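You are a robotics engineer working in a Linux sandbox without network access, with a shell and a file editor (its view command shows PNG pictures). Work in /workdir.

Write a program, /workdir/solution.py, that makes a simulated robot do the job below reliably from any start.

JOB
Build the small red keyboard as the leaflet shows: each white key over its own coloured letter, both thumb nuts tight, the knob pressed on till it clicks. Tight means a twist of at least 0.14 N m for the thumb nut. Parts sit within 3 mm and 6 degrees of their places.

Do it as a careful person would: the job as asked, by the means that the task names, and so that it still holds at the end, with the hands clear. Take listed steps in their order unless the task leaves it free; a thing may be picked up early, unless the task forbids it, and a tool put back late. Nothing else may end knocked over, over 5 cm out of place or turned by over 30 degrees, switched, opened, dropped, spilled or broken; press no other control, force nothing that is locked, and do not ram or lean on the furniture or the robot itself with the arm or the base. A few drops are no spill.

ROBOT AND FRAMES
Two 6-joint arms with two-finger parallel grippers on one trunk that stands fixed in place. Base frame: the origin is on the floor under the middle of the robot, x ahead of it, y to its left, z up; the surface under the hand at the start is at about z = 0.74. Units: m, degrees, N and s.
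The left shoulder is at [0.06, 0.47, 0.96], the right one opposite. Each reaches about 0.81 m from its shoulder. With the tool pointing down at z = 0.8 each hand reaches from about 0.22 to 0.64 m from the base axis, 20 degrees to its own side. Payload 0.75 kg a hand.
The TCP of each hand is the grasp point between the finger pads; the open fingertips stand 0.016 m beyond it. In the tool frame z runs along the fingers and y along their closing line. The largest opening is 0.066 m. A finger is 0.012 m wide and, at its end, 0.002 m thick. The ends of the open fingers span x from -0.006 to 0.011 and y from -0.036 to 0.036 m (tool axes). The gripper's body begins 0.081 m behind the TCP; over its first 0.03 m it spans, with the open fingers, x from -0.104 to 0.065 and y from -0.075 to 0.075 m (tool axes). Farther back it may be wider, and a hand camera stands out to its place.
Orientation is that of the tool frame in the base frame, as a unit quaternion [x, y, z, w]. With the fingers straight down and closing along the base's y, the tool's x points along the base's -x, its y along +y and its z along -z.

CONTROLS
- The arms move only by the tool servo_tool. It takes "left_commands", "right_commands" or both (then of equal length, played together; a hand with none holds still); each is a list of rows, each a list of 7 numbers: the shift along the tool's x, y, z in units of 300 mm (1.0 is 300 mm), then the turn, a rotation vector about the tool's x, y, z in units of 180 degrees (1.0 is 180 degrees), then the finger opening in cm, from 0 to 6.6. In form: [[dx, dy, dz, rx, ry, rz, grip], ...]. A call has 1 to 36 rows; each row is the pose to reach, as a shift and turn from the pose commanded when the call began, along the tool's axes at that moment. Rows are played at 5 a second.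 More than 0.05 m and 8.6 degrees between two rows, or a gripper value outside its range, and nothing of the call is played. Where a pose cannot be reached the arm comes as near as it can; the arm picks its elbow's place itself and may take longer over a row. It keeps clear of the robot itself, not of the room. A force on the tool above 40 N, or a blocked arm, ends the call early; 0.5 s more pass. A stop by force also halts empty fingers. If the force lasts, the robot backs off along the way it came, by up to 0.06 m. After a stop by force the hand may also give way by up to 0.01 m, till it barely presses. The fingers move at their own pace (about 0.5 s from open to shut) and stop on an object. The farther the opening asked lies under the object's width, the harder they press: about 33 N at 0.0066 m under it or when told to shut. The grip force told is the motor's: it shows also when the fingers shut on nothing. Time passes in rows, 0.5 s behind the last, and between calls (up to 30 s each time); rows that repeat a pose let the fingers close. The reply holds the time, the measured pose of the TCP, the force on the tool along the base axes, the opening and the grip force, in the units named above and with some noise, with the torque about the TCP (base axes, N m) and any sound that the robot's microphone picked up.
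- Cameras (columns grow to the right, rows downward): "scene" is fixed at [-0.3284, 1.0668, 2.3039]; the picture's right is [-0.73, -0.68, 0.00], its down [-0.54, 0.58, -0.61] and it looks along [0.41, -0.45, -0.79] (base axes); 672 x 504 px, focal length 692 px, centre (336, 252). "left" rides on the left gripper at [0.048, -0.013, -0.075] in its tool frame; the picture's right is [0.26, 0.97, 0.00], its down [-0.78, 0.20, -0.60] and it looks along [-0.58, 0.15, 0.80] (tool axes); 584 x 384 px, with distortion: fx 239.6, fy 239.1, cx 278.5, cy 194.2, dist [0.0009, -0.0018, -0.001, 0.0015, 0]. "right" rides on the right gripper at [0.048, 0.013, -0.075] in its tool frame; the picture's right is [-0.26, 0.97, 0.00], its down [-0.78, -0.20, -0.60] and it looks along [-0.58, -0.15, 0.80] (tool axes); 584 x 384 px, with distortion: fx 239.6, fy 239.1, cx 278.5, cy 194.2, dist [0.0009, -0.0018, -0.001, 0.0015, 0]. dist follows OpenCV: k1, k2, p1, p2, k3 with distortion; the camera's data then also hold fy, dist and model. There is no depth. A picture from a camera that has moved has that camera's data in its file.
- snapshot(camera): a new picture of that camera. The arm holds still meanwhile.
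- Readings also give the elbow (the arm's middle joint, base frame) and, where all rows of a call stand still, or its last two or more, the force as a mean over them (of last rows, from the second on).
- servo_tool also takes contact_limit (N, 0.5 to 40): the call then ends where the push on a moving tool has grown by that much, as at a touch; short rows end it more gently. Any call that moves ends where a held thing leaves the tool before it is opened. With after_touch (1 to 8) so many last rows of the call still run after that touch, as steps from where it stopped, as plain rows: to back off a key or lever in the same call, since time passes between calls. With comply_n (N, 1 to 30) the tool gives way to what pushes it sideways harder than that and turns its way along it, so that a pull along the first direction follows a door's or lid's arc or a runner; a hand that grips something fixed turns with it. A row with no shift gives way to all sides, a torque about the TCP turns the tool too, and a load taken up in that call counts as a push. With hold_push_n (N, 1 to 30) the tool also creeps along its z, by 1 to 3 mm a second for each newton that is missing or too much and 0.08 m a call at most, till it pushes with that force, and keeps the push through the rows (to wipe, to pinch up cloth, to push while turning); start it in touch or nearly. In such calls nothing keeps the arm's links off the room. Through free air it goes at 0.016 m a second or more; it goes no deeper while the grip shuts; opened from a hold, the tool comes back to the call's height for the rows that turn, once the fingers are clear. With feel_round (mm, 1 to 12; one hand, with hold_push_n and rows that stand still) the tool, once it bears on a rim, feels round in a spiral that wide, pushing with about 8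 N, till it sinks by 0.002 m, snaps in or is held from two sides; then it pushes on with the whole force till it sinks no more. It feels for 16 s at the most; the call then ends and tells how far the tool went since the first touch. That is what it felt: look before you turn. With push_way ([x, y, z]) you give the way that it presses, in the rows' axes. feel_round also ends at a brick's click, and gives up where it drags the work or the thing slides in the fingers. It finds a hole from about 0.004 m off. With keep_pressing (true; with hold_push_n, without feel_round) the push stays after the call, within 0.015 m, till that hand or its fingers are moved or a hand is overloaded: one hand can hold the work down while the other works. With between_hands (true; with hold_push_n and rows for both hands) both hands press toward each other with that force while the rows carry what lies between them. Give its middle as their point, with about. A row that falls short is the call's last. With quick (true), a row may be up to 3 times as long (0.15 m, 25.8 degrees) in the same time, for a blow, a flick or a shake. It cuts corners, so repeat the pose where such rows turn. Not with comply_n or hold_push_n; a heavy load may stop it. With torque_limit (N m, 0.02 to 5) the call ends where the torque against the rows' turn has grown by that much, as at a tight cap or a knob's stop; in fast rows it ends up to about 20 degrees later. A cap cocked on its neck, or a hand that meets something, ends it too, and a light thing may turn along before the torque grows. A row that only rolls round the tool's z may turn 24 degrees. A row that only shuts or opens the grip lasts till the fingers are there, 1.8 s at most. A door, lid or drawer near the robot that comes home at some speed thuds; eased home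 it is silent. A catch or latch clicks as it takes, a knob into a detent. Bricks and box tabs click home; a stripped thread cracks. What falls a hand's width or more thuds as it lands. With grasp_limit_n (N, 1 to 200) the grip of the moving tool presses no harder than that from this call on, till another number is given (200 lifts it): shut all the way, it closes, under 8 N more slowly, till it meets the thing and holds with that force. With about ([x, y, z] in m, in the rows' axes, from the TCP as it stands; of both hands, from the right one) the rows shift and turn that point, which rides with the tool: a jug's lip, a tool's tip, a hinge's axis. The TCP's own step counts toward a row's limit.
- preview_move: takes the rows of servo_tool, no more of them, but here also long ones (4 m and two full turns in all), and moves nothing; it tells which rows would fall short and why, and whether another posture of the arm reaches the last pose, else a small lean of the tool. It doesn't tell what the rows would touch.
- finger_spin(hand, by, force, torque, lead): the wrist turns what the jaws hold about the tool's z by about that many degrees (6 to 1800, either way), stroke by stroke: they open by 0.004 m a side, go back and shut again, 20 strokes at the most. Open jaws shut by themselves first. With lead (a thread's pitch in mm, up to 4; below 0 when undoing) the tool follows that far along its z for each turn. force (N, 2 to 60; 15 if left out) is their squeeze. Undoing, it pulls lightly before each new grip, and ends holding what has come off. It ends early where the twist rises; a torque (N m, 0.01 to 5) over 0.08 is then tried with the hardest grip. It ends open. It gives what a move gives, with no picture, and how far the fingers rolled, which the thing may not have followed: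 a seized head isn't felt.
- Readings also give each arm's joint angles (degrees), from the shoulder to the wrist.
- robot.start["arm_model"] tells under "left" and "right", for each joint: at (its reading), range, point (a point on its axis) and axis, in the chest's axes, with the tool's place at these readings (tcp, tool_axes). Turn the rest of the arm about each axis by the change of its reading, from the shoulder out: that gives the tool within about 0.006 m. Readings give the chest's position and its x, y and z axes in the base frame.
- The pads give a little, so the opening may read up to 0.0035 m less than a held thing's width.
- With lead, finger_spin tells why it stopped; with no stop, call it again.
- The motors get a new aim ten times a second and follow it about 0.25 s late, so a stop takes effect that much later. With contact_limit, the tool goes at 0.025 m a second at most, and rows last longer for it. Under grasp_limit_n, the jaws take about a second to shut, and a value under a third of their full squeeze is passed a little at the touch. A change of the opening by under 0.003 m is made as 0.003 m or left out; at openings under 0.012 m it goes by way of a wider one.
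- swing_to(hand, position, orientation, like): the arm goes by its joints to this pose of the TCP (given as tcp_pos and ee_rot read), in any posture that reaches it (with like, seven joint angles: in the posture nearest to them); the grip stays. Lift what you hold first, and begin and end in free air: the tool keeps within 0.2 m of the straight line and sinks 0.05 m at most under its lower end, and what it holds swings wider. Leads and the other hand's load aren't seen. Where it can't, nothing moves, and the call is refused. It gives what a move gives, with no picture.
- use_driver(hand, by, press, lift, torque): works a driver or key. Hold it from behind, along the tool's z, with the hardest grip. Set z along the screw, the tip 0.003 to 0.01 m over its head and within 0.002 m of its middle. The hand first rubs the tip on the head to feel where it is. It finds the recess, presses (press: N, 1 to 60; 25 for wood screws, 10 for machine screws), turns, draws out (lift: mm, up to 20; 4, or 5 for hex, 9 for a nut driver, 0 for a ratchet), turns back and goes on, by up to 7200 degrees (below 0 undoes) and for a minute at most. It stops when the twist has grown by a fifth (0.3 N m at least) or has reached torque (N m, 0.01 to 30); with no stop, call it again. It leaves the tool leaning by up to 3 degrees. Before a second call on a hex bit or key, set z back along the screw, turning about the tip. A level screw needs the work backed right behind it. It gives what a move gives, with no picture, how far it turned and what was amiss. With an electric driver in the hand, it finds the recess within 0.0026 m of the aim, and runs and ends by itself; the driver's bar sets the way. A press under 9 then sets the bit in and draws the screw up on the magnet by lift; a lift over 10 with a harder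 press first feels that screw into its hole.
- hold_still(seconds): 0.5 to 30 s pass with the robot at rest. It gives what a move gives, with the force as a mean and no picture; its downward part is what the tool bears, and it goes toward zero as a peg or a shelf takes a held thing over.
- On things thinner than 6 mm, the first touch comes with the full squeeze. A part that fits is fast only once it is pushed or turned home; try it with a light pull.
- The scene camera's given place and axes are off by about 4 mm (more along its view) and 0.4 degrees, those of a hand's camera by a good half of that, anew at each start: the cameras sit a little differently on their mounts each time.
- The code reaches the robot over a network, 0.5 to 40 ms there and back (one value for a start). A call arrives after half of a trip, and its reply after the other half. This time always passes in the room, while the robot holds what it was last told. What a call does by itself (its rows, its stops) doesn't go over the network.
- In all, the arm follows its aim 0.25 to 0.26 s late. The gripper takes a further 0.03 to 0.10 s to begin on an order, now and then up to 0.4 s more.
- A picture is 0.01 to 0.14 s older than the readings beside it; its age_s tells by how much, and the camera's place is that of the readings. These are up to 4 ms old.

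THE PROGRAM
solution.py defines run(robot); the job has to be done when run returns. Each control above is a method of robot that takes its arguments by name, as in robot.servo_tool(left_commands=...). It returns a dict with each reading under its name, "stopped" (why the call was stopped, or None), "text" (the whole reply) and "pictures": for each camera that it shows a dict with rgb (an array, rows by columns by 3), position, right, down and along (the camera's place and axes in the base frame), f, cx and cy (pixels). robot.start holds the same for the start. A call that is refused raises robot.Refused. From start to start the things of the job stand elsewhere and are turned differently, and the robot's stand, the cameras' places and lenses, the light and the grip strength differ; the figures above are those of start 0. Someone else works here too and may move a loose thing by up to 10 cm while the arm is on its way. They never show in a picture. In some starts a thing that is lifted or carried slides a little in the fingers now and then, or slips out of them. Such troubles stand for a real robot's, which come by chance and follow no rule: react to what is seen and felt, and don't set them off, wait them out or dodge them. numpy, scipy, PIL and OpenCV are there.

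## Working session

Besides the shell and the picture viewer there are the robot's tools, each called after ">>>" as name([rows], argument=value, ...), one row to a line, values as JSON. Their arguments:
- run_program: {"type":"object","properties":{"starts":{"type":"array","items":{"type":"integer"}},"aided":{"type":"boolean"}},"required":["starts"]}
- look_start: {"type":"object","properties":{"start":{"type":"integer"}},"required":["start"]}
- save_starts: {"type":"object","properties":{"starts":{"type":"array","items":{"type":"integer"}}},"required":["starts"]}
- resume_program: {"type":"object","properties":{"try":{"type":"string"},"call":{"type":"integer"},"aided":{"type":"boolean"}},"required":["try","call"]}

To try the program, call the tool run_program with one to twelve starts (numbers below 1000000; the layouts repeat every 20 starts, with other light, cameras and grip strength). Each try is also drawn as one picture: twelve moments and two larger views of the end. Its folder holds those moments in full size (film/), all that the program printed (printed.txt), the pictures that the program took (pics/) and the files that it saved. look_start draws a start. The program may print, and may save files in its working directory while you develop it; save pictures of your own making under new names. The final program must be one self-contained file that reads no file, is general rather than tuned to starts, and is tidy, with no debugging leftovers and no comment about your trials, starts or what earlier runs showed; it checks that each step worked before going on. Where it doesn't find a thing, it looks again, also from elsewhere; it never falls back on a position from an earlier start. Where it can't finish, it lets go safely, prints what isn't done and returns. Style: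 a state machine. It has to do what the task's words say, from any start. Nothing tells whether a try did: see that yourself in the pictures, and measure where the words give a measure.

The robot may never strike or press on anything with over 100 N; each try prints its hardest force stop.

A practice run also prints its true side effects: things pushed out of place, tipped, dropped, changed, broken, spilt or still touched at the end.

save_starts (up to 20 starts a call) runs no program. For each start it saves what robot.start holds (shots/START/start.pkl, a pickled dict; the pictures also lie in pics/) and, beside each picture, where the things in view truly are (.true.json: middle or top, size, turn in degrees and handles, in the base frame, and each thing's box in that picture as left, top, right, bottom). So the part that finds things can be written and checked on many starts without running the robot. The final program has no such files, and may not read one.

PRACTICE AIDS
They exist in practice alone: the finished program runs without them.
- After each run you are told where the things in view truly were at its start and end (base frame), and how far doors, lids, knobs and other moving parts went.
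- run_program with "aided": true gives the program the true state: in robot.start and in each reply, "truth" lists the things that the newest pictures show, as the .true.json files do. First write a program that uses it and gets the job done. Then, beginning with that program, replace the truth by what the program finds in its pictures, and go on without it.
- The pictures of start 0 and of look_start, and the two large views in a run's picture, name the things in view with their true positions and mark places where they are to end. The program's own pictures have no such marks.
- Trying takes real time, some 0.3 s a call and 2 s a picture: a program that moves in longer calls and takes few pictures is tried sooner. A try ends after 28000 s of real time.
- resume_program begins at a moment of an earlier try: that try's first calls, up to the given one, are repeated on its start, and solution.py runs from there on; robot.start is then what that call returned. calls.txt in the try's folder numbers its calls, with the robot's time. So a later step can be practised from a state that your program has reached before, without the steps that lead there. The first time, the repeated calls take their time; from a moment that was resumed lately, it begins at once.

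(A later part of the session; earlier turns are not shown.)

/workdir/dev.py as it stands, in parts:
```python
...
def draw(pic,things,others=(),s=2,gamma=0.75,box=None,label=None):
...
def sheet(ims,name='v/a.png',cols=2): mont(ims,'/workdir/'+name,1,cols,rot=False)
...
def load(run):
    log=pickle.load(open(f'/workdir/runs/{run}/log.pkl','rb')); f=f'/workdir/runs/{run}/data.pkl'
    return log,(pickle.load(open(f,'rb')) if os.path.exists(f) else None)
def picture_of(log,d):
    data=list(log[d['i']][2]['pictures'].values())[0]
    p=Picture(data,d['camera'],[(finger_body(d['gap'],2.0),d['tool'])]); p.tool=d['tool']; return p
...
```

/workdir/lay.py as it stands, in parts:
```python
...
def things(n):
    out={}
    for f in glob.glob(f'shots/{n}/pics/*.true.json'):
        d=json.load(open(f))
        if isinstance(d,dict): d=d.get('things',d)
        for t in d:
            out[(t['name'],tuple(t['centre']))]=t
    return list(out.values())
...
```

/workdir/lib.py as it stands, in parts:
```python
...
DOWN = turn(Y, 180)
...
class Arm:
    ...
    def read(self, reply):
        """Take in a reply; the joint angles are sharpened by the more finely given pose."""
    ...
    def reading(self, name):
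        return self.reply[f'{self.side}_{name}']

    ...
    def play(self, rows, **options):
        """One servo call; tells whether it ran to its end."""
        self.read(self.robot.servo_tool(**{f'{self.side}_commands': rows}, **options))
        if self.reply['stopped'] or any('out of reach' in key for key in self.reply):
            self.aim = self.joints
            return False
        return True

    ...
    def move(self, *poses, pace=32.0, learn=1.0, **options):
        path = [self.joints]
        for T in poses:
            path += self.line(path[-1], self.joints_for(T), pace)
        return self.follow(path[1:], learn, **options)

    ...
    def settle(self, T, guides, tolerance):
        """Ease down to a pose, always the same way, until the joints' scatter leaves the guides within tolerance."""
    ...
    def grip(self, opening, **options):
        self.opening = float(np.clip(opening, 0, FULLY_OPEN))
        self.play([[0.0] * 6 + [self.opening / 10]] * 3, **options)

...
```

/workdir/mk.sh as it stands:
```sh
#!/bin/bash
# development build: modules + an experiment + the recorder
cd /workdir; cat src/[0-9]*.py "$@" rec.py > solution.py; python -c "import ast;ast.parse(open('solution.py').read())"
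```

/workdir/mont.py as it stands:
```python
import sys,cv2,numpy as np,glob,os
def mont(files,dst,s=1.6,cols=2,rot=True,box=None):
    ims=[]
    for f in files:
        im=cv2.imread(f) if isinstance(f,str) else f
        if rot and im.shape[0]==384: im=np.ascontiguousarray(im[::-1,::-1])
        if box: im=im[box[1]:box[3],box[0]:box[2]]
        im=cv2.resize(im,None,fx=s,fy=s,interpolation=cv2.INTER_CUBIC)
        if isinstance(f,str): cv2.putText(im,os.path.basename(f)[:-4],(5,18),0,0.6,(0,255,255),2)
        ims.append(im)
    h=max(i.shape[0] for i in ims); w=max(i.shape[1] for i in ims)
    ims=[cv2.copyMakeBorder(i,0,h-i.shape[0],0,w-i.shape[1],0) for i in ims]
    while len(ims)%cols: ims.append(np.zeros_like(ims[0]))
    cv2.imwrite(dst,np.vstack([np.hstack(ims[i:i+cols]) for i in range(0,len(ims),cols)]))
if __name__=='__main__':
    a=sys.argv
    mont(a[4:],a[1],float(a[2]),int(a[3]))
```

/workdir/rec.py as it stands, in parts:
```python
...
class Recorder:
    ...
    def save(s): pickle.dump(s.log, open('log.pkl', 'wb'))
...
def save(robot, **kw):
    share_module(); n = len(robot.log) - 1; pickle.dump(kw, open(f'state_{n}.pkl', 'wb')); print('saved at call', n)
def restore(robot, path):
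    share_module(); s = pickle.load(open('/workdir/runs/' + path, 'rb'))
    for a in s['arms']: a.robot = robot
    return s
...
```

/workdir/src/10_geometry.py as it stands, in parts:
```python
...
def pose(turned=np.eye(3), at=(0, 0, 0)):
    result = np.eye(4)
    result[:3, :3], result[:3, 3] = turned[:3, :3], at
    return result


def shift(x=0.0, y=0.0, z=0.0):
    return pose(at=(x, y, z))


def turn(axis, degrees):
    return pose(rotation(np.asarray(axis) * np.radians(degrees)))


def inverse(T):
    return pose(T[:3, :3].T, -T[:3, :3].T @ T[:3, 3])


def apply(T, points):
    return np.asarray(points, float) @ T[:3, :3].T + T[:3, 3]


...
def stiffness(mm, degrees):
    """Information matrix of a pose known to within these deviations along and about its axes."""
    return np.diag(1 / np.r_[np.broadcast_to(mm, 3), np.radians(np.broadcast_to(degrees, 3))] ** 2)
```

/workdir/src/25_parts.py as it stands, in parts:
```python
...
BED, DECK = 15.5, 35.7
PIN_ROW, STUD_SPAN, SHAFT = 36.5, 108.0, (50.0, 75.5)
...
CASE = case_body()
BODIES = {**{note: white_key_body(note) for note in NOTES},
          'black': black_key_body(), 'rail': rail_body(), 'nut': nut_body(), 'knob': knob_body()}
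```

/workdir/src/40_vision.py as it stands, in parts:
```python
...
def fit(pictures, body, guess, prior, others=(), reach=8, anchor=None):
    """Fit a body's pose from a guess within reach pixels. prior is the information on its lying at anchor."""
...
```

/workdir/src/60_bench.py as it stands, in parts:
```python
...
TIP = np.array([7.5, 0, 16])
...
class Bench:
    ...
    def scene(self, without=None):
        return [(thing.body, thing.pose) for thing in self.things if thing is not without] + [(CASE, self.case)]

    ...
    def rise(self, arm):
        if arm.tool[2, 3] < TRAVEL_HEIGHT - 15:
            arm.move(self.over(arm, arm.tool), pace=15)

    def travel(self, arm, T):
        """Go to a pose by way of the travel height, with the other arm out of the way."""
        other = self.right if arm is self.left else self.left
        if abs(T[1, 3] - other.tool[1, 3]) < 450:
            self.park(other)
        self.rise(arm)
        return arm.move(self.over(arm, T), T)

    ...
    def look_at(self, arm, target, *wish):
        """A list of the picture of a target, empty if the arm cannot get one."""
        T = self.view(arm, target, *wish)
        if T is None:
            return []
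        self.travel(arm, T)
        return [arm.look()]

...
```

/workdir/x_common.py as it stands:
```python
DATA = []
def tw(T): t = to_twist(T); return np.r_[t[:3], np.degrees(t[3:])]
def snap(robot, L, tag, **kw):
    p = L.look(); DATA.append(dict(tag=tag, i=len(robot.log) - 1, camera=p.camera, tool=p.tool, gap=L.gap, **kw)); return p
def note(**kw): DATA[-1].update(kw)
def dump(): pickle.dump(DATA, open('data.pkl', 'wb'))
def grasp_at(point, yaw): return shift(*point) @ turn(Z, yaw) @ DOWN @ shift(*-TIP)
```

>>> run_program(starts=[10], aided=true)

```text
start 10: the program ran to its end; ended at 143 s after 63 calls; force stops 0; side effects: none; picture: runs/015_start10/film.png
truly, at the start (base frame, m): small keyboard case middle [0.413, 0.28, 0.77], turned -90.0 degrees; piano key middle [0.413, 0.621, 0.756], turned -82.0 degrees; piano key middle [0.432, -0.007, 0.756], turned -92.0 degrees; piano key middle [0.436, 0.458, 0.756], turned -82.0 degrees; piano key middle [0.49, -0.164, 0.756], turned -98.0 degrees; piano key middle [0.402, 0.702, 0.756], turned -82.0 degrees; piano key middle [0.481, 0.094, 0.756], turned 88.0 degrees; piano key middle [0.425, 0.539, 0.756], turned -82.0 degrees; wide piano key middle [0.43, -0.056, 0.756], turned -92.0 degrees; piano key middle [0.407, 0.661, 0.762], turned -82.0 degrees; piano key middle [0.419, 0.58, 0.762], turned -82.0 degrees; piano key middle [0.43, 0.499, 0.762], turned -82.0 degrees; piano key middle [0.317, -0.097, 0.762], turned 29.0 degrees; piano key middle [0.429, -0.105, 0.762], turned -92.0 degrees; key rail middle [0.309, 0.564, 0.753], turned -82.0 degrees; thumb nut middle [0.304, 0.054, 0.752], turned -98.0 degrees
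truly, at the end (base frame, m): small keyboard case middle [0.413, 0.28, 0.77], turned -90.0 degrees; piano key middle [0.413, 0.621, 0.756], turned -82.0 degrees; piano key middle [0.432, -0.007, 0.756], turned -92.0 degrees; piano key middle [0.436, 0.458, 0.756], turned -82.0 degrees; piano key middle [0.49, -0.164, 0.756], turned -98.0 degrees; piano key middle [0.402, 0.702, 0.756], turned -82.0 degrees; piano key middle [0.481, 0.094, 0.756], turned 88.0 degrees; piano key middle [0.425, 0.539, 0.756], turned -82.0 degrees; wide piano key middle [0.43, -0.056, 0.756], turned -92.0 degrees; piano key middle [0.407, 0.661, 0.762], turned -82.0 degrees; piano key middle [0.419, 0.58, 0.762], turned -82.0 degrees; piano key middle [0.43, 0.499, 0.762], turned -82.0 degrees; piano key middle [0.317, -0.097, 0.762], turned 29.0 degrees; piano key middle [0.429, -0.105, 0.762], turned -92.0 degrees; key rail middle [0.449, 0.28, 0.783], turned -90.0 degrees; thumb nut middle [0.304, 0.054, 0.752], turned -98.0 degrees
cal left None None 0
cal left 0.79 469 0.1 1
cal left 0.79 451 2.2 2
cal left 0.78 568 2.0 3
cal left 0.77 481 2.7 4
cal left 0.80 520 2.7 5
cal left 0.79 596 3.5 6
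cal left 0.75 516 3.2 7
cal left 0.80 615 3.1 8
cal right 0.71 269 3.1 9
cal right 0.70 365 3.1 10
cal right 0.67 267 3.1 11
cal right 0.72 283 3.1 12
[array([-1.53, -0.6 ,  0.59,  5.4 , -1.65,  1.75]), array([-0.41,  0.02,  0.18, -0.58,  1.14,  2.47])] [415.02 275.04 740.6 ] -90.32877857372138
6 [ 0.35 -0.29  0.11 -0.05  0.07  0.18]
[ 0.1   0.41  1.51 -0.65 -0.04  0.25] [-0.5  -0.14  0.39 -0.01 -0.03  0.07]
1 0.2338917795377276
0.2546891695512303
knob [329.4 109.7 746.2] 0.8023626205793357
nut [305.28  49.46 746.21] 0.712910609337045
saved at call 63
calls 63 real 107 cpu 17
```

```bash
cd /workdir && cat > x_nut2.py <<'E'
def say(r):
    skip = ('right_', 'chest', 'left_elbow', 'left_ee', 'time', 'left joints', 'left_joint')
    print('   |', '; '.join(l for l in r['text'].split('\n') if not l.startswith(skip))[:700])
def main(robot):
    B = restore(robot, '015_start10/state_63.pkl')['B']; B.robot = robot; L, R = B.arms; L.read(robot.start); case = B.case
    try:
      for th, seat, top, depth in ((B.things[2], shift(-108, PIN_ROW, DECK + 14), 59, 4), (B.things[1], shift(*SHAFT, 39), 49, 7)):
        body = th.body; g = shift(0, 0, depth + 16) @ DOWN; T = pose(at=th.pose[:3, 3]) @ turn(Z, -60)
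        L.opening = 40; B.travel(L, shift(z=35) @ T @ g); L.settle(shift(z=14) @ T @ g, [TIP], .8); L.move(T @ g, pace=4, learn=0); print(tw(inverse(T @ g) @ L.tool)); snap(robot, L, 'open'); L.grip(0); say(L.reply)
        B.rise(L); held = inverse(g); p = snap(robot, L, 'held', kind=th.kind)
        f = fit([p], body, p.tool @ held, stiffness(2, 1), [], 8); held = inverse(p.tool) @ f.pose; note(T=f.pose); print('held', tw(g @ held), f.score, f.extent)
        goal = lambda h: case @ shift(*seat[:2, 3], h) @ turn(Z, 90 - 30 * (th.kind == 'knob')) @ inverse(held)
        B.travel(L, goal(top + 25)); guides = apply(held, [(0, 0, 0)]); L.settle(goal(top + 3), guides, .5)
        p = snap(robot, L, 'hover', kind=th.kind); f = fit([p], body, p.tool @ held, stiffness(2, 1), [], 4); note(T=f.pose); print('held', tw(g @ inverse(p.tool) @ f.pose))
        where = lambda: print('at', tw(inverse(case @ seat) @ L.tool @ held))
        for h in (0, -3, -6):
            L.move(goal(top + h), pace=2, learn=0); where(); say(L.reply)
        snap(robot, L, 'down')
        if th.kind == 'nut':
            for k in range(4):
                L.read(robot.finger_spin(hand='left', by=1080, force=20, torque=0.2, lead=0.8)); where(); say(L.reply); snap(robot, L, 'spun')
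                if 'twist' in L.reply['text'] and 'no stop' not in L.reply['text']: break
            L.aim = L.joints
        else:
            for n in (10, 20, 28):
                L.play([[0.] * 7] * 15, hold_push_n=n); where(); say(L.reply)
            snap(robot, L, 'pushed'); L.aim = L.joints
        L.grip(40); B.rise(L); L.opening = 66
      B.look_at(L, apply(case, (0, 50, 50)), 0, -20, 200); snap(robot, L, 'end')
    finally: dump()
E
./mk.sh x_common.py x_nut2.py
```

```text
(no output)
```

>>> resume_program(try="015_start10", call=63, aided=true)

```text
start 10: the program ran to its end; ended at 282 s after 47 calls; force stops 1, the hardest at 40 N; side effects: none; picture: runs/016_start10/film.png
truly, at the start (base frame, m): small keyboard case middle [0.413, 0.28, 0.77], turned -90.0 degrees; piano key middle [0.413, 0.621, 0.756], turned -82.0 degrees; piano key middle [0.432, -0.007, 0.756], turned -92.0 degrees; piano key middle [0.436, 0.458, 0.756], turned -82.0 degrees; piano key middle [0.49, -0.164, 0.756], turned -98.0 degrees; piano key middle [0.402, 0.702, 0.756], turned -82.0 degrees; piano key middle [0.481, 0.094, 0.756], turned 88.0 degrees; piano key middle [0.425, 0.539, 0.756], turned -82.0 degrees; wide piano key middle [0.43, -0.056, 0.756], turned -92.0 degrees; piano key middle [0.407, 0.661, 0.762], turned -82.0 degrees; piano key middle [0.419, 0.58, 0.762], turned -82.0 degrees; piano key middle [0.43, 0.499, 0.762], turned -82.0 degrees; piano key middle [0.317, -0.097, 0.762], turned 29.0 degrees; piano key middle [0.429, -0.105, 0.762], turned -92.0 degrees; key rail middle [0.309, 0.564, 0.753], turned -82.0 degrees; thumb nut middle [0.304, 0.054, 0.752], turned -98.0 degrees
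truly, at the end (base frame, m): small keyboard case middle [0.413, 0.279, 0.77], turned -90.0 degrees; piano key middle [0.413, 0.621, 0.756], turned -82.0 degrees; piano key middle [0.432, -0.007, 0.756], turned -92.0 degrees; piano key middle [0.436, 0.458, 0.756], turned -82.0 degrees; piano key middle [0.49, -0.164, 0.756], turned -98.0 degrees; piano key middle [0.402, 0.702, 0.756], turned -82.0 degrees; piano key middle [0.481, 0.094, 0.756], turned 88.0 degrees; piano key middle [0.425, 0.539, 0.756], turned -82.0 degrees; wide piano key middle [0.43, -0.056, 0.756], turned -92.0 degrees; piano key middle [0.407, 0.661, 0.762], turned -82.0 degrees; piano key middle [0.419, 0.58, 0.762], turned -82.0 degrees; piano key middle [0.43, 0.499, 0.762], turned -82.0 degrees; piano key middle [0.317, -0.097, 0.762], turned 29.0 degrees; piano key middle [0.429, -0.105, 0.762], turned -92.0 degrees; key rail middle [0.449, 0.279, 0.783], turned -91.0 degrees; thumb nut middle [0.45, 0.387, 0.802], turned 72.0 degrees
0.01  2.74 10.62  0.36 -0.73 89.97]
   | left_tcp_pos: [0.4542, 0.3877, 0.8159]; left_ft_force: [-2.3, 1.9, 8.5]; left_wrist_torque: [-0.09, -0.06, -0.04]; left_finger_gap: 0.0215; left_grip_force: 23.1
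at [-0.35  3.7   9.28  0.56 -1.05 90.28]
   | left_tcp_pos: [0.4549, 0.3879, 0.8145]; left_ft_force: [-0.9, 2.0, 11.8]; left_wrist_torque: [-0.06, 0.18, -0.01]; left_finger_gap: 0.0215; left_grip_force: 23.6
at [ -4.11   0.71  -4.44  -0.66  -0.01 -11.66]
   | left_tcp_pos: [0.4518, 0.3898, 0.8009]; left_ft_force: [-1.1, 0.5, -0.1]; left_mean force: [-0.85, 0.3, 0.11]; left_wrist_torque: [0.01, -0.13, 0.02]; left_finger_gap: 0.0661; left_grip_force: 0.0; fingers rolled: 224.0; strokes: 5; stopped: the twist at the wrist rose to the torque asked for
[-0.12 -0.41 -0.88 -0.02 -0.29  0.34]
   | left_tcp_pos: [0.3293, 0.1134, 0.7679]; left_ft_force: [0.3, -1.0, 4.8]; left_mean force: [0.38, -0.94, 4.2]; left_wrist_torque: [0.05, 0.03, 0.08]; left_finger_gap: 0.0197; left_grip_force: 23.3
held [-0.37  0.28 -1.63  0.82  0.75 -0.04] 0.765202787130014 29.69920549544878
held [ 0.22  0.53 -2.54  1.17  0.92  0.04]
at [-0.38 -1.24  9.74 -0.17  0.32 60.02]
   | left_tcp_pos: [0.488, 0.2295, 0.812]; left_ft_force: [-7.8, 4.5, 1.1]; left_wrist_torque: [0.09, 0.03, 0.02]; left_finger_gap: 0.0197; left_grip_force: 22.4
at [ 0.25 -0.02  7.47 -0.   -0.1  60.1 ]
   | left_tcp_pos: [0.489, 0.2289, 0.8097]; left_ft_force: [-4.0, 1.7, 2.4]; left_wrist_torque: [0.0, -0.19, 0.0]; left_finger_gap: 0.0197; left_grip_force: 22.8
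at [ 0.19  0.23  4.71 -0.23 -0.06 60.11]
   | left_tcp_pos: [0.4894, 0.2289, 0.8069]; left_ft_force: [-5.9, 2.4, 2.5]; left_wrist_torque: [0.08, 0.03, 0.05]; left_finger_gap: 0.0197; left_grip_force: 23.0
at [ 0.46  1.07 -0.23 -0.24 -0.23 60.24]
   | left_tcp_pos: [0.49, 0.2286, 0.8018]; left_ft_force: [-6.2, 2.3, 11.3]; left_mean force: [-5.88, 2.96, 11.21]; left_wrist_torque: [0.13, 0.13, 0.07]; left_finger_gap: 0.0197; left_grip_force: 22.6; heard: snap
at [ 1.46  2.75 -3.22 -0.07 -0.65 60.32]
   | left_tcp_pos: [0.4914, 0.2276, 0.7988]; left_ft_force: [-10.2, 5.4, 21.0]; left_mean force: [-9.12, 4.27, 20.12]; left_wrist_torque: [0.08, 0.18, 0.15]; left_finger_gap: 0.0197; left_grip_force: 22.9
at [ 1.46  3.08 -3.44  0.01 -0.77 60.32]
   | left_tcp_pos: [0.4917, 0.2276, 0.7986]; left_ft_force: [-11.2, 4.4, 30.1]; left_mean force: [-11.01, 5.04, 29.55]; left_wrist_torque: [0.27, 0.5, 0.13]; left_finger_gap: 0.0197; left_grip_force: 23.0
calls 47 real 94 cpu 1
```

```bash
cd /workdir && head -12 runs/016_start10/printed.txt | cut -c1-400; python - <<'E'
from dev import *
log,D=load('016_start10'); ims=[]
for d in D:
    p=picture_of(log,d); im=draw(p,[(BODIES[d['kind']],d['T'])] if 0 else [],s=2,box=(170,110,430,384),label=d['tag']); ims.append(im)
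sheet(ims,cols=4)
for name,kw,r in log:
    if r.get('stopped') or name=='finger_spin': print(name,{k:v for k,v in kw.items() if 'commands' not in k},{k:v for k,v in r.items() if not k.startswith(('right','chest','text','truth','pict'))})
E
```

```text
[ 0.54  0.68  1.46  0.01  0.29 -0.07]
   | left_tcp_pos: [0.3065, 0.0541, 0.7625]; left_ft_force: [3.0, -3.9, 5.3]; left_mean force: [1.95, -2.75, 4.4]; left_wrist_torque: [0.07, 0.15, -0.02]; left_finger_gap: 0.0217; left_grip_force: 23.1
held [-1.09 -0.63  3.69  0.07 -0.02  0.  ] 0.8527243634675413 25.495741673092425
held [-1.37 -0.76  4.12 -0.07  0.22  0.  ]
at [ 0.21  1.88 11.55 -0.06 -0.4  89.73]
   | left_tcp_pos: [0.4534, 0.3877, 0.8168]; left_ft_force: [3.8, -1.2, 7.7]; left_wrist_torque: [0.06, 0.17, 0.04]; left_finger_gap: 0.0217; left_grip_force: 23.7
at [-0.01  2.74 10.62  0.36 -0.73 89.97]
   | left_tcp_pos: [0.4542, 0.3877, 0.8159]; left_ft_force: [-2.3, 1.9, 8.5]; left_wrist_torque: [-0.09, -0.06, -0.04]; left_finger_gap: 0.0215; left_grip_force: 23.1
at [-0.35  3.7   9.28  0.56 -1.05 90.28]
   | left_tcp_pos: [0.4549, 0.3879, 0.8145]; left_ft_force: [-0.9, 2.0, 11.8]; left_wrist_torque: [-0.06, 0.18, -0.01]; left_finger_gap: 0.0215; left_grip_force: 23.6
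at [ -4.11   0.71  -4.44  -0.66  -0.01 -11.66]
   | left_tcp_pos: [0.4518, 0.3898, 0.8009]; left_ft_force: [-1.1, 0.5, -0.1]; left_mean force: [-0.85, 0.3, 0.11]; left_wrist_torque: [0.01, -0.13, 0.02]; left_finger_gap: 0.0661; left_grip_force: 0.0; fingers rolled: 224.0; strokes: 5; stopped: the twist at the wrist rose to the torque asked for
finger_spin {'hand': 'left', 'by': 1080, 'force': 20, 'torque': 0.2, 'lead': 0.8} {'stopped': 'the twist at the wrist rose to the torque asked for', 'time_s': 234.3, 'left_tcp_pos': [0.4518, 0.3898, 0.8009], 'left_ee_rot': [0.812, 0.582, 0.015, -0.038], 'left_ft_force': [-1.1, 0.5, -0.1], 'left_mean force': [-0.85, 0.3, 0.11], 'left_wrist_torque': [0.01, -0.13, 0.02], 'left_finger_gap': 0.0661, 'left_grip_force': 0.0, 'left_joint angles': [13.6, 26.3, 0.0, 106.2, -5.4, 49.9, -91.7], 'left_elbow': [0.2409, 0.4259, 1.203], 'fingers rolled': 224.0, 'strokes': 5}
servo_tool {} {'stopped': 'stopped in row 1 (left hand): the force on the tool passed its limit at 40 N (the readings are from after the stop); the commanded pose is now the measured one', 'time_s': 276.6, 'left_tcp_pos': [0.4928, 0.2265, 0.7925], 'left_ee_rot': [0.311, 0.95, 0.03, 0.008], 'left_ft_force': [0.7, -0.3, -1.6], 'left_mean force': [-9.26, 4.21, 28.21], 'left_wrist_torque': [0.01, -0.05, 0.04], 'left_finger_gap': 0.0368, 'left_grip_force': 0.0, 'left_joint angles': [30.8, 40.6, 0.0, 81.1, -4.1, 58.3, -3.3], 'left_elbow': [0.2669, 0.3471, 1.1491], "left joints allow a turn about the tool's z of": [170.0, -170.0], 'stops so far': '1, the hardest at 40 N', 'stopped in row 1 (left hand)': 'the force on the tool passed its limit at 40 N (the readings are from after the stop); the commanded pose is now the measured one'}
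```

View /workdir/v/a.png

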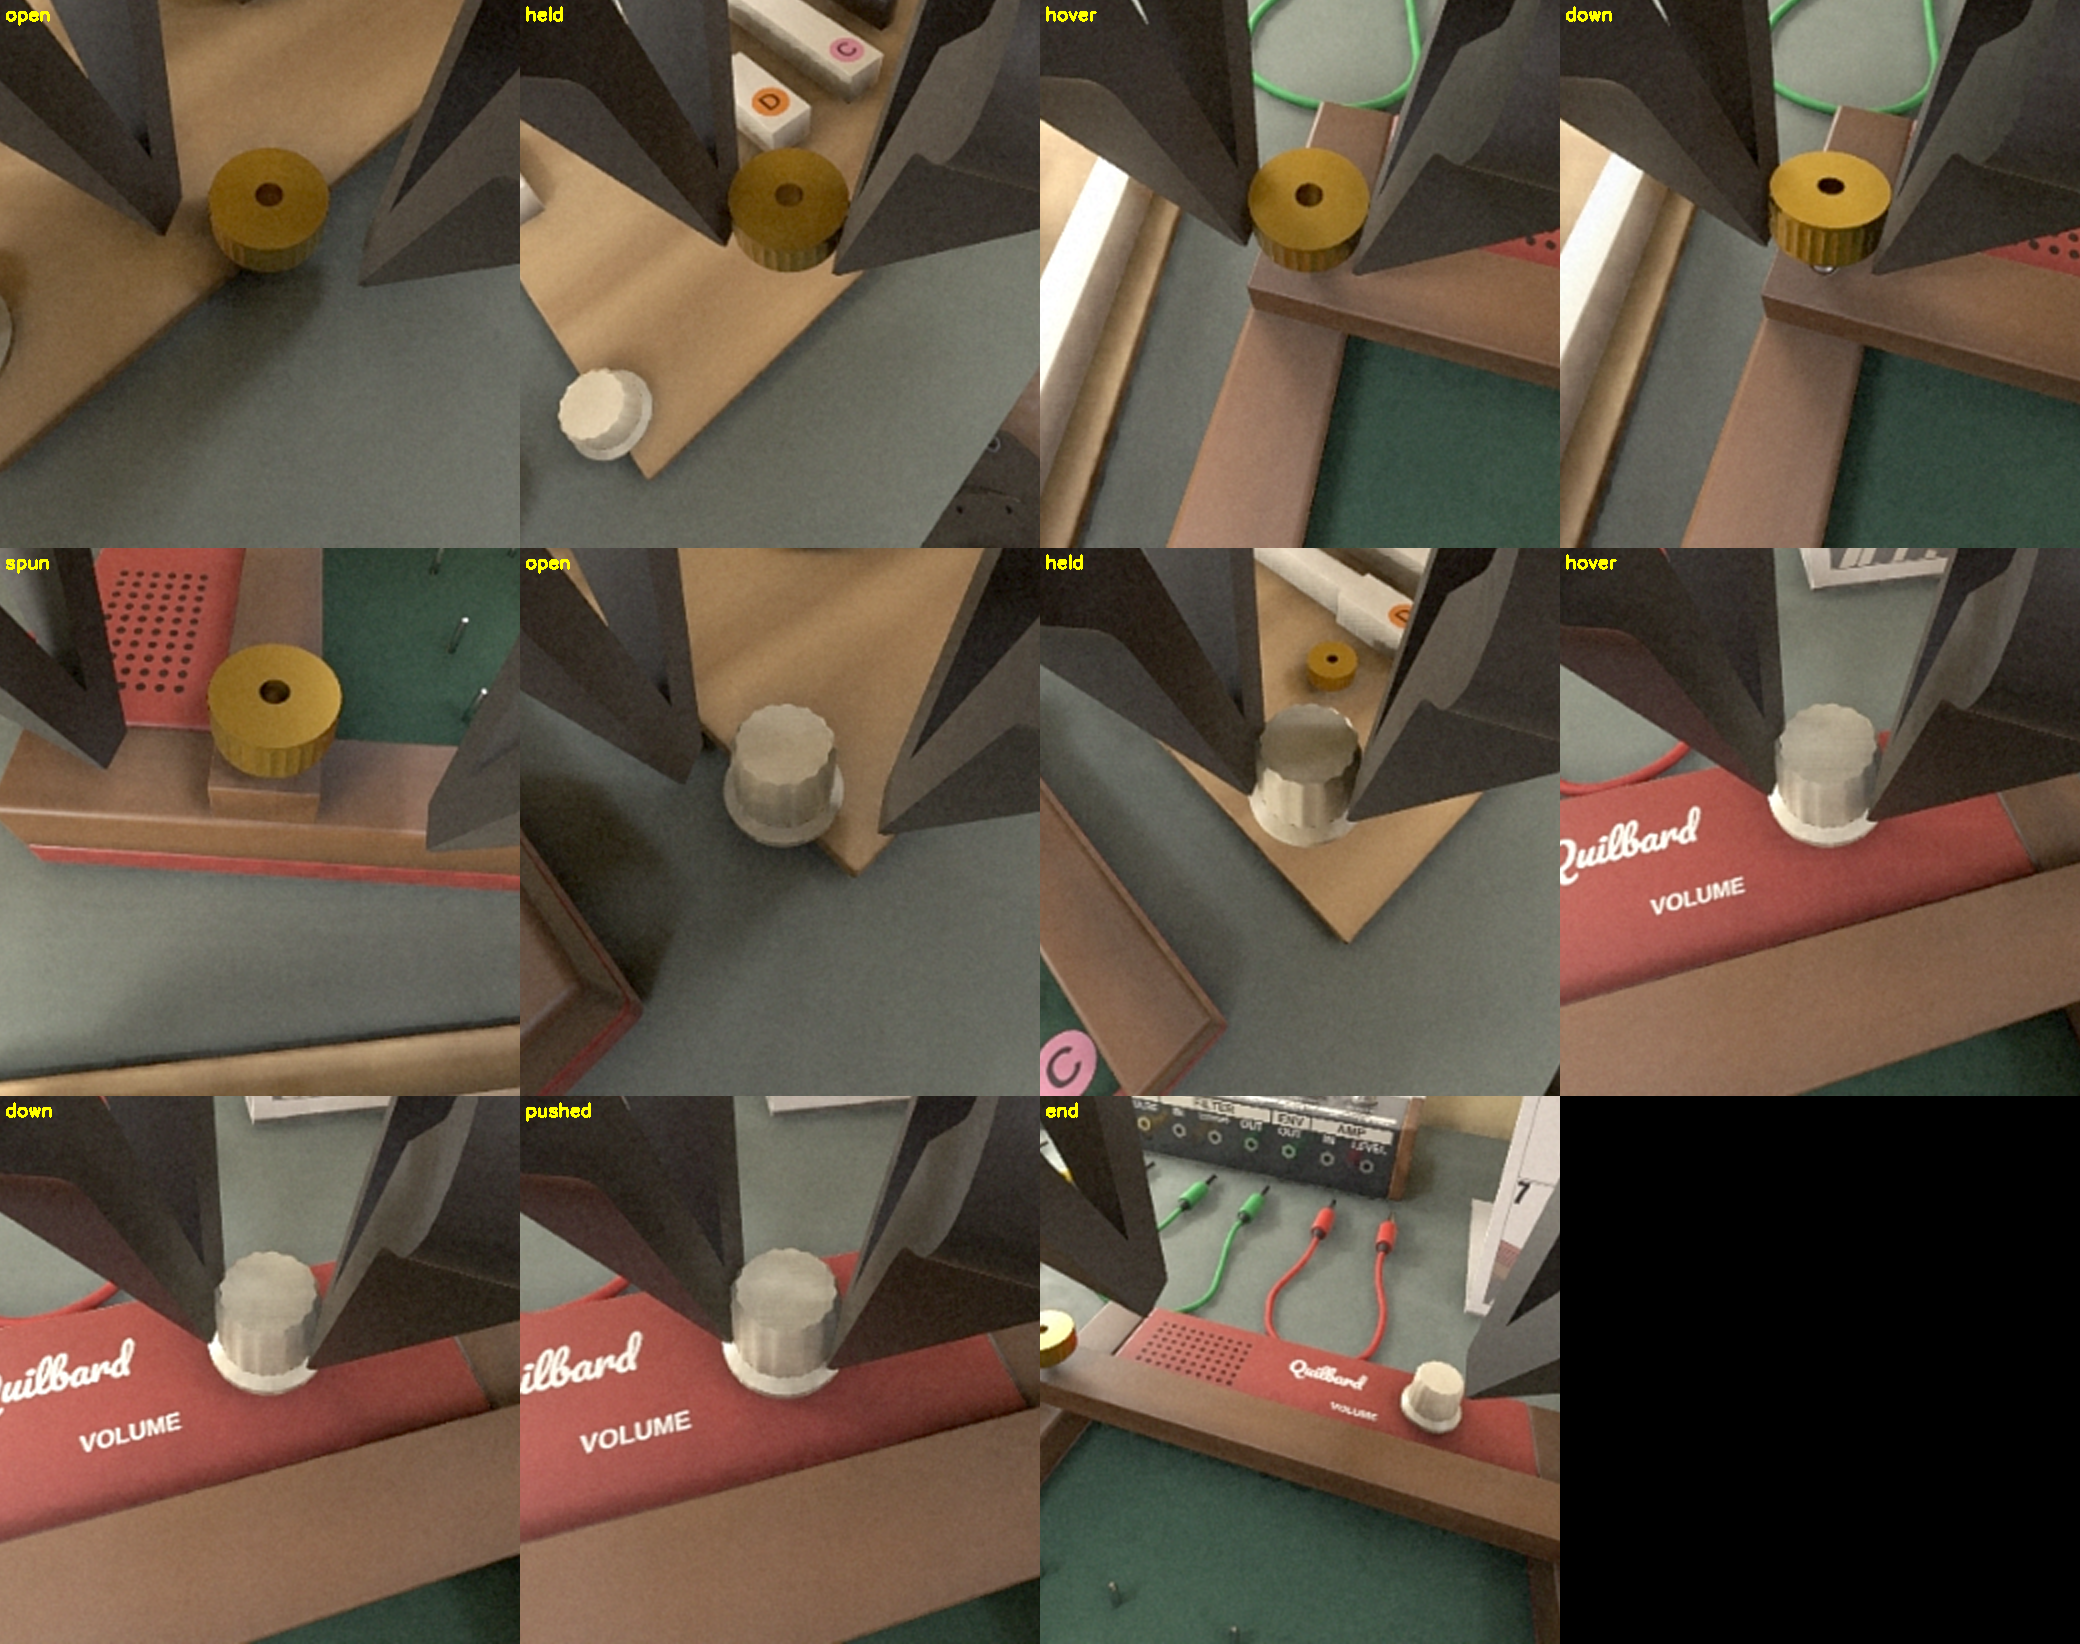

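```bash
cd /workdir && cat > x_nut2.py <<'E'
def say(r):
    skip = ('right_', 'chest', 'left_elbow', 'left_ee', 'time', 'left joints', 'left_joint', 'left_tcp', 'left_grip', 'left_mean')
    print('   |', '; '.join(l.replace('left_', '') for l in r['text'].split('\n') if not l.startswith(skip))[:700])
def main(robot):
    B = restore(robot, '015_start10/state_63.pkl')['B']; B.robot = robot; L, R = B.arms; L.read(robot.start); case = B.case
    try:
        th, seat, top, depth = B.things[2], shift(-108, PIN_ROW, DECK + 14), 59, 4
        body = th.body; g = shift(0, 0, depth + 16) @ DOWN; T = pose(at=th.pose[:3, 3]) @ turn(Z, -60)
        L.opening = 40; B.travel(L, shift(z=35) @ T @ g); L.settle(shift(z=14) @ T @ g, [TIP], .8); L.move(T @ g, pace=4, learn=0); L.grip(0); held = inverse(L.tool) @ T; held[1, 3] = 0; print('held', tw(g @ held))
        B.rise(L); p = snap(robot, L, 'held', kind=th.kind)
        f = fit([p], body, p.tool @ held, stiffness([2, 2, .05], 1), [], 8); held = inverse(p.tool) @ f.pose; note(T=f.pose); print('held', tw(g @ held), f.score, f.extent)
        goal = lambda h: case @ shift(*seat[:2, 3], h) @ turn(Z, 90) @ inverse(held)
        B.travel(L, goal(top + 25)); guides = apply(held, [(0, 0, 0)]); L.settle(goal(top + 3), guides, .4)
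        p = snap(robot, L, 'hover', kind=th.kind); f = fit([p], CASE, case, stiffness([1.5, 1.5, .3], [.05, .05, .3]), B.scene()[:1] + [(body, p.tool @ held)], 4); print('case', tw(inverse(case) @ f.pose), f.score, f.extent)
        where = lambda: print('at', tw(inverse(case @ seat) @ L.tool @ held)[:3], end='')
        for h in (1, -1, -3, -5):
            L.move(goal(top + h), pace=1, learn=0); where(); say(L.reply)
        snap(robot, L, 'down')
        def see(tag):
            p = snap(robot, L, tag); f = fit([p], body, case @ seat @ shift(z=5), stiffness([.3, .3, 4], [3, 3, .1]), B.scene()[:1], 8); print(tag, tw(inverse(case @ seat) @ f.pose), '%.2f' % f.score)
        L.grip(30); where(); see('open')
        for k in range(7):
            L.read(robot.finger_spin(hand='left', by=500, force=15, torque=0.2, lead=0.8)); where(); say(L.reply); see('spun')
            if L.reply['stopped']: break
        L.aim = L.joints; L.opening = 66; B.rise(L)
        B.look_at(L, apply(case, (-108, 36, 50)), 0, -40, 140); snap(robot, L, 'end')
    finally: dump()
E
./mk.sh x_common.py x_nut2.py; cat > t_show.py <<'E'
from dev import *
log,D=load(sys.argv[1]); ims=[]
for d in D:
    if len(sys.argv)>2 and d['tag'] not in sys.argv[2:]: continue
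    p=picture_of(log,d); ims.append(draw(p,[],s=2,box=(200,130,400,330),label=d['tag']))
sheet(ims[-12:],cols=4)
E
```

```text
(no output)
```

>>> resume_program(try="015_start10", call=63, aided=true)

```text
start 10: the program ran to its end; ended at 696 s after 39 calls; force stops 0; side effects: none; picture: runs/017_start10/film.png
truly, at the start (base frame, m): small keyboard case middle [0.413, 0.28, 0.77], turned -90.0 degrees; piano key middle [0.413, 0.621, 0.756], turned -82.0 degrees; piano key middle [0.432, -0.007, 0.756], turned -92.0 degrees; piano key middle [0.436, 0.458, 0.756], turned -82.0 degrees; piano key middle [0.49, -0.164, 0.756], turned -98.0 degrees; piano key middle [0.402, 0.702, 0.756], turned -82.0 degrees; piano key middle [0.481, 0.094, 0.756], turned 88.0 degrees; piano key middle [0.425, 0.539, 0.756], turned -82.0 degrees; wide piano key middle [0.43, -0.056, 0.756], turned -92.0 degrees; piano key middle [0.407, 0.661, 0.762], turned -82.0 degrees; piano key middle [0.419, 0.58, 0.762], turned -82.0 degrees; piano key middle [0.43, 0.499, 0.762], turned -82.0 degrees; piano key middle [0.317, -0.097, 0.762], turned 29.0 degrees; piano key middle [0.429, -0.105, 0.762], turned -92.0 degrees; key rail middle [0.309, 0.564, 0.753], turned -82.0 degrees; thumb nut middle [0.304, 0.054, 0.752], turned -98.0 degrees
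truly, at the end (base frame, m): small keyboard case middle [0.417, 0.282, 0.77], turned -92.0 degrees; piano key middle [0.413, 0.621, 0.756], turned -82.0 degrees; piano key middle [0.432, -0.007, 0.756], turned -92.0 degrees; piano key middle [0.436, 0.458, 0.756], turned -82.0 degrees; piano key middle [0.49, -0.164, 0.756], turned -98.0 degrees; piano key middle [0.402, 0.702, 0.756], turned -82.0 degrees; piano key middle [0.481, 0.094, 0.756], turned 88.0 degrees; piano key middle [0.425, 0.539, 0.756], turned -82.0 degrees; wide piano key middle [0.43, -0.056, 0.756], turned -92.0 degrees; piano key middle [0.407, 0.661, 0.762], turned -82.0 degrees; piano key middle [0.419, 0.58, 0.762], turned -82.0 degrees; piano key middle [0.43, 0.499, 0.762], turned -82.0 degrees; piano key middle [0.317, -0.097, 0.762], turned 29.0 degrees; piano key middle [0.429, -0.105, 0.762], turned -92.0 degrees; key rail middle [0.453, 0.282, 0.783], turned -92.0 degrees; thumb nut middle [0.457, 0.389, 0.801], turned -89.0 degrees
held [ 0.24  0.    0.19 -0.17 -0.08 -0.44]
held [-0.04 -0.21  0.2  -0.02 -0.31 -0.44] 0.803319749054305 24.184534614319894
case [-0.51 -0.64  0.24 -0.    0.02 -0.4 ] 0.8314416952871236 64.4892862289795
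at [ 0.42 -1.27  9.33]   | ft_force: [-2.4, -0.7, 3.1]; wrist_torque: [0.0, -0.07, 0.05]; finger_gap: 0.0217
at [ 0.43 -0.14  8.88]   | ft_force: [-8.2, 1.4, 2.4]; wrist_torque: [0.02, -0.07, -0.08]; finger_gap: 0.0217
at [-0.19 -0.34  6.2 ]   | ft_force: [-4.6, 2.1, 3.6]; wrist_torque: [-0.01, 0.15, -0.01]; finger_gap: 0.0217
at [-0.22 -0.3   6.15]   | ft_force: [-3.0, 0.7, 5.6]; wrist_torque: [0.1, 0.11, -0.02]; finger_gap: 0.0217
at [0.61 0.62 5.32]open [ 0.23 -0.66  6.87  2.11  0.39  0.  ] 0.80
at [-2.58  0.55  1.32]   | ft_force: [0.9, -1.3, 1.6]; wrist_torque: [0.05, 0.05, 0.05]; finger_gap: 0.0661; fingers rolled: 163.0; strokes: 5
spun [-0.8  -0.28  7.06  1.44 -2.31  0.  ] 0.77
at [-1.9   2.54 -1.27]   | ft_force: [-0.8, 1.7, 0.0]; wrist_torque: [-0.04, -0.11, -0.06]; finger_gap: 0.0658; fingers rolled: 149.0; strokes: 3
spun [-0.61  0.14  6.68 -0.06 -2.1   0.  ] 0.78
at [-5.33  5.61 -5.17]   | ft_force: [-1.6, 1.7, 2.5]; wrist_torque: [-0.07, -0.08, -0.01]; finger_gap: 0.0658; fingers rolled: 3.0; strokes: 3
spun [-1.27 -0.68  7.84  3.64 -6.46 -0.  ] 0.75
at [-2.45  9.73 -1.31]   | ft_force: [1.1, -0.9, 0.2]; wrist_torque: [0.05, -0.04, 0.04]; finger_gap: 0.0661; fingers rolled: 9.0; strokes: 2
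spun [-1.07 -0.02  6.51 -0.27 -5.69  0.  ] 0.74
at [-4.75 10.7   0.28]   | ft_force: [1.9, -1.5, 1.2]; wrist_torque: [0.08, 0.09, 0.06]; finger_gap: 0.0655; fingers rolled: 57.0; strokes: 4
spun [ 0.4   0.12  5.72 -0.19  2.69 -0.01] 0.36
at [-4.86 10.85  1.24]   | ft_force: [-3.5, 1.1, 1.0]; wrist_torque: [-0.1, -0.11, 0.02]; finger_gap: 0.0661; fingers rolled: 3.0; strokes: 3
spun [ 0.    0.03  3.2  -1.39  4.44  0.  ] 0.37
at [-5.01  7.62 -6.25]   | ft_force: [2.3, -1.0, -0.2]; wrist_torque: [-0.04, 0.02, -0.07]; finger_gap: 0.0658; fingers rolled: 35.0; strokes: 2; stopped: the twist at the wrist rose to the torque asked for
spun [ 0.12  0.02  2.65 -0.03  2.37 -0.  ] 0.37
calls 39 real 300 cpu 1
```

```bash
cd /workdir && head -5 runs/017_start10/printed.txt; python t_show.py 017_start10
```

```text
held [ 0.24  0.    0.19 -0.17 -0.08 -0.44]
held [-0.04 -0.21  0.2  -0.02 -0.31 -0.44] 0.803319749054305 24.184534614319894
case [-0.51 -0.64  0.24 -0.    0.02 -0.4 ] 0.8314416952871236 64.4892862289795
at [ 0.42 -1.27  9.33]   | ft_force: [-2.4, -0.7, 3.1]; wrist_torque: [0.0, -0.07, 0.05]; finger_gap: 0.0217
at [ 0.43 -0.14  8.88]   | ft_force: [-8.2, 1.4, 2.4]; wrist_torque: [0.02, -0.07, -0.08]; finger_gap: 0.0217
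```

View /workdir/v/a.png

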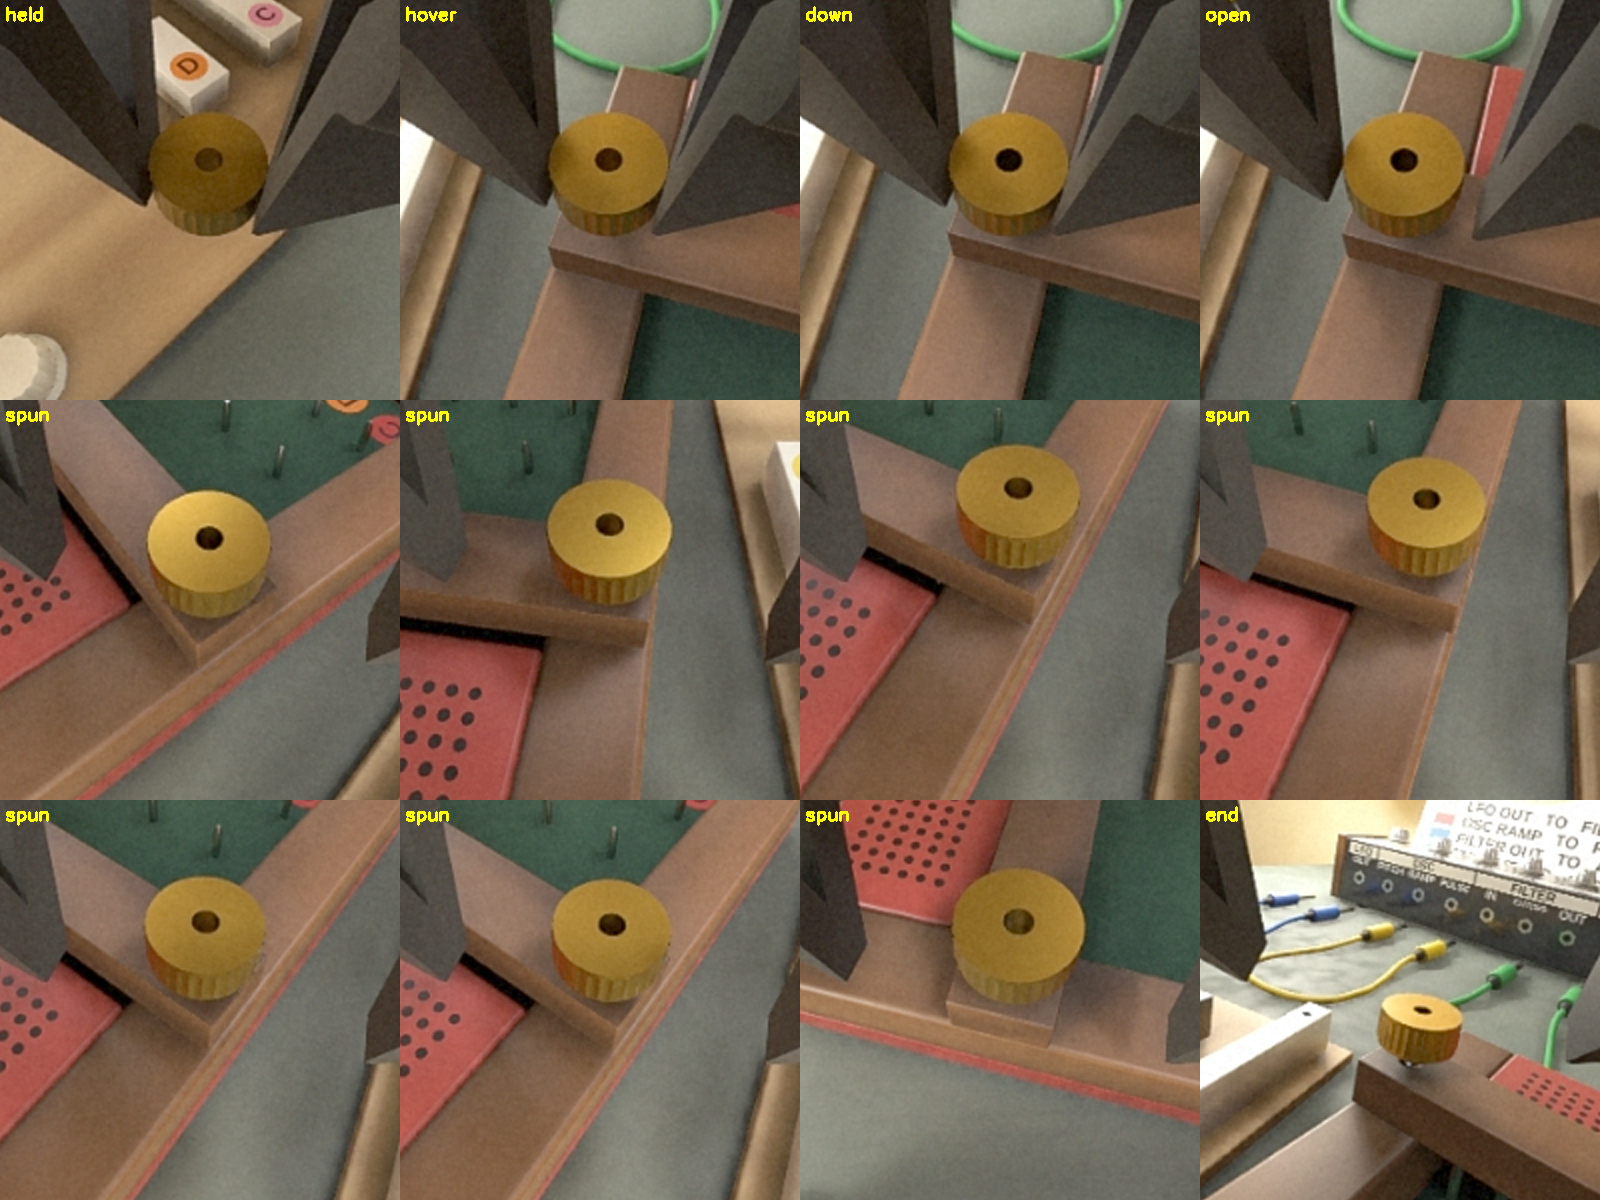

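```bash
cd /workdir && cat > x_nut2.py <<'E'
def main(robot):
    B = restore(robot, '015_start10/state_63.pkl')['B']; B.robot = robot; L, R = B.arms; L.read(robot.start); case = B.case
    try:
        th, seat, top, depth = B.things[2], shift(-108, PIN_ROW, DECK + 14), 59, 4
        body = th.body; g = shift(0, 0, depth + 16) @ DOWN; T = pose(at=th.pose[:3, 3]) @ turn(Z, -60)
        L.opening = 40; B.travel(L, shift(z=35) @ T @ g); L.settle(shift(z=14) @ T @ g, [TIP], .8); L.move(T @ g, pace=4, learn=0); L.grip(0); held = inverse(L.tool) @ T; held[1, 3] = 0
        B.rise(L); p = snap(robot, L, 'held', kind=th.kind)
        f = fit([p], body, p.tool @ held, stiffness([2, 2, .05], 1), [], 8); held = inverse(p.tool) @ f.pose
        goal = lambda h, yaw=90 + 115: case @ shift(*seat[:2, 3], h) @ turn(Z, yaw) @ inverse(held)
        B.travel(L, goal(top + 25)); guides = apply(held, [(0, 0, 0)]); L.settle(goal(top + 3), guides, .4)
        def where(tag): print(tag, tw(inverse(case @ seat) @ L.tool @ held)[:3], 'j5 %.1f lag %.2f' % (np.degrees(L.joints[5]), np.degrees(L.joints[5] - L.aim[5])), L.reading('ft_force'), L.reading('wrist_torque')[2], L.reading('grip_force'), (L.reply['stopped'] or '')[:50], L.reply.get('heard', ''))
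        L.move(goal(top - 4.5), pace=1, learn=0); where('on')
        def see(tag):
            p = snap(robot, L, tag); f = fit([p], body, case @ seat @ shift(z=3), stiffness([.1, .1, 4], [.3, .3, .1]), B.scene()[:1], 6); print('      nut z %.1f' % tw(inverse(case @ seat) @ f.pose)[2], '%.2f' % f.score)
        def roll(by, step, **kw):
            n = int(np.ceil(abs(by) / step))
            rows = [[0, 0, 0, 0, 0, float(by * (k + 1) / n / 180), L.opening / 10] for k in range(n)]
            aim = L.aim.copy(); aim[5] -= np.radians(by); L.aim = aim
            return L.play(rows + rows[-1:], **kw)
        for k in range(8):
            L.grip(0, grasp_limit_n=12)
            ok = roll(150, 20, torque_limit=0.14) and roll(150, 20, torque_limit=0.14); where('turned')
            if not ok: break
            L.grip(31); roll(-150, 23); roll(-150, 23)
            if k == 0: L.settle(goal(DECK + 14 + 3), guides, .6)
            where('back'); see('back')
        L.grip(31); see('seated'); save(robot, arms=B.arms, B=B, held=held, seat=seat)
    finally: dump()
E
./mk.sh x_common.py x_nut2.py
```

```text
(no output)
```

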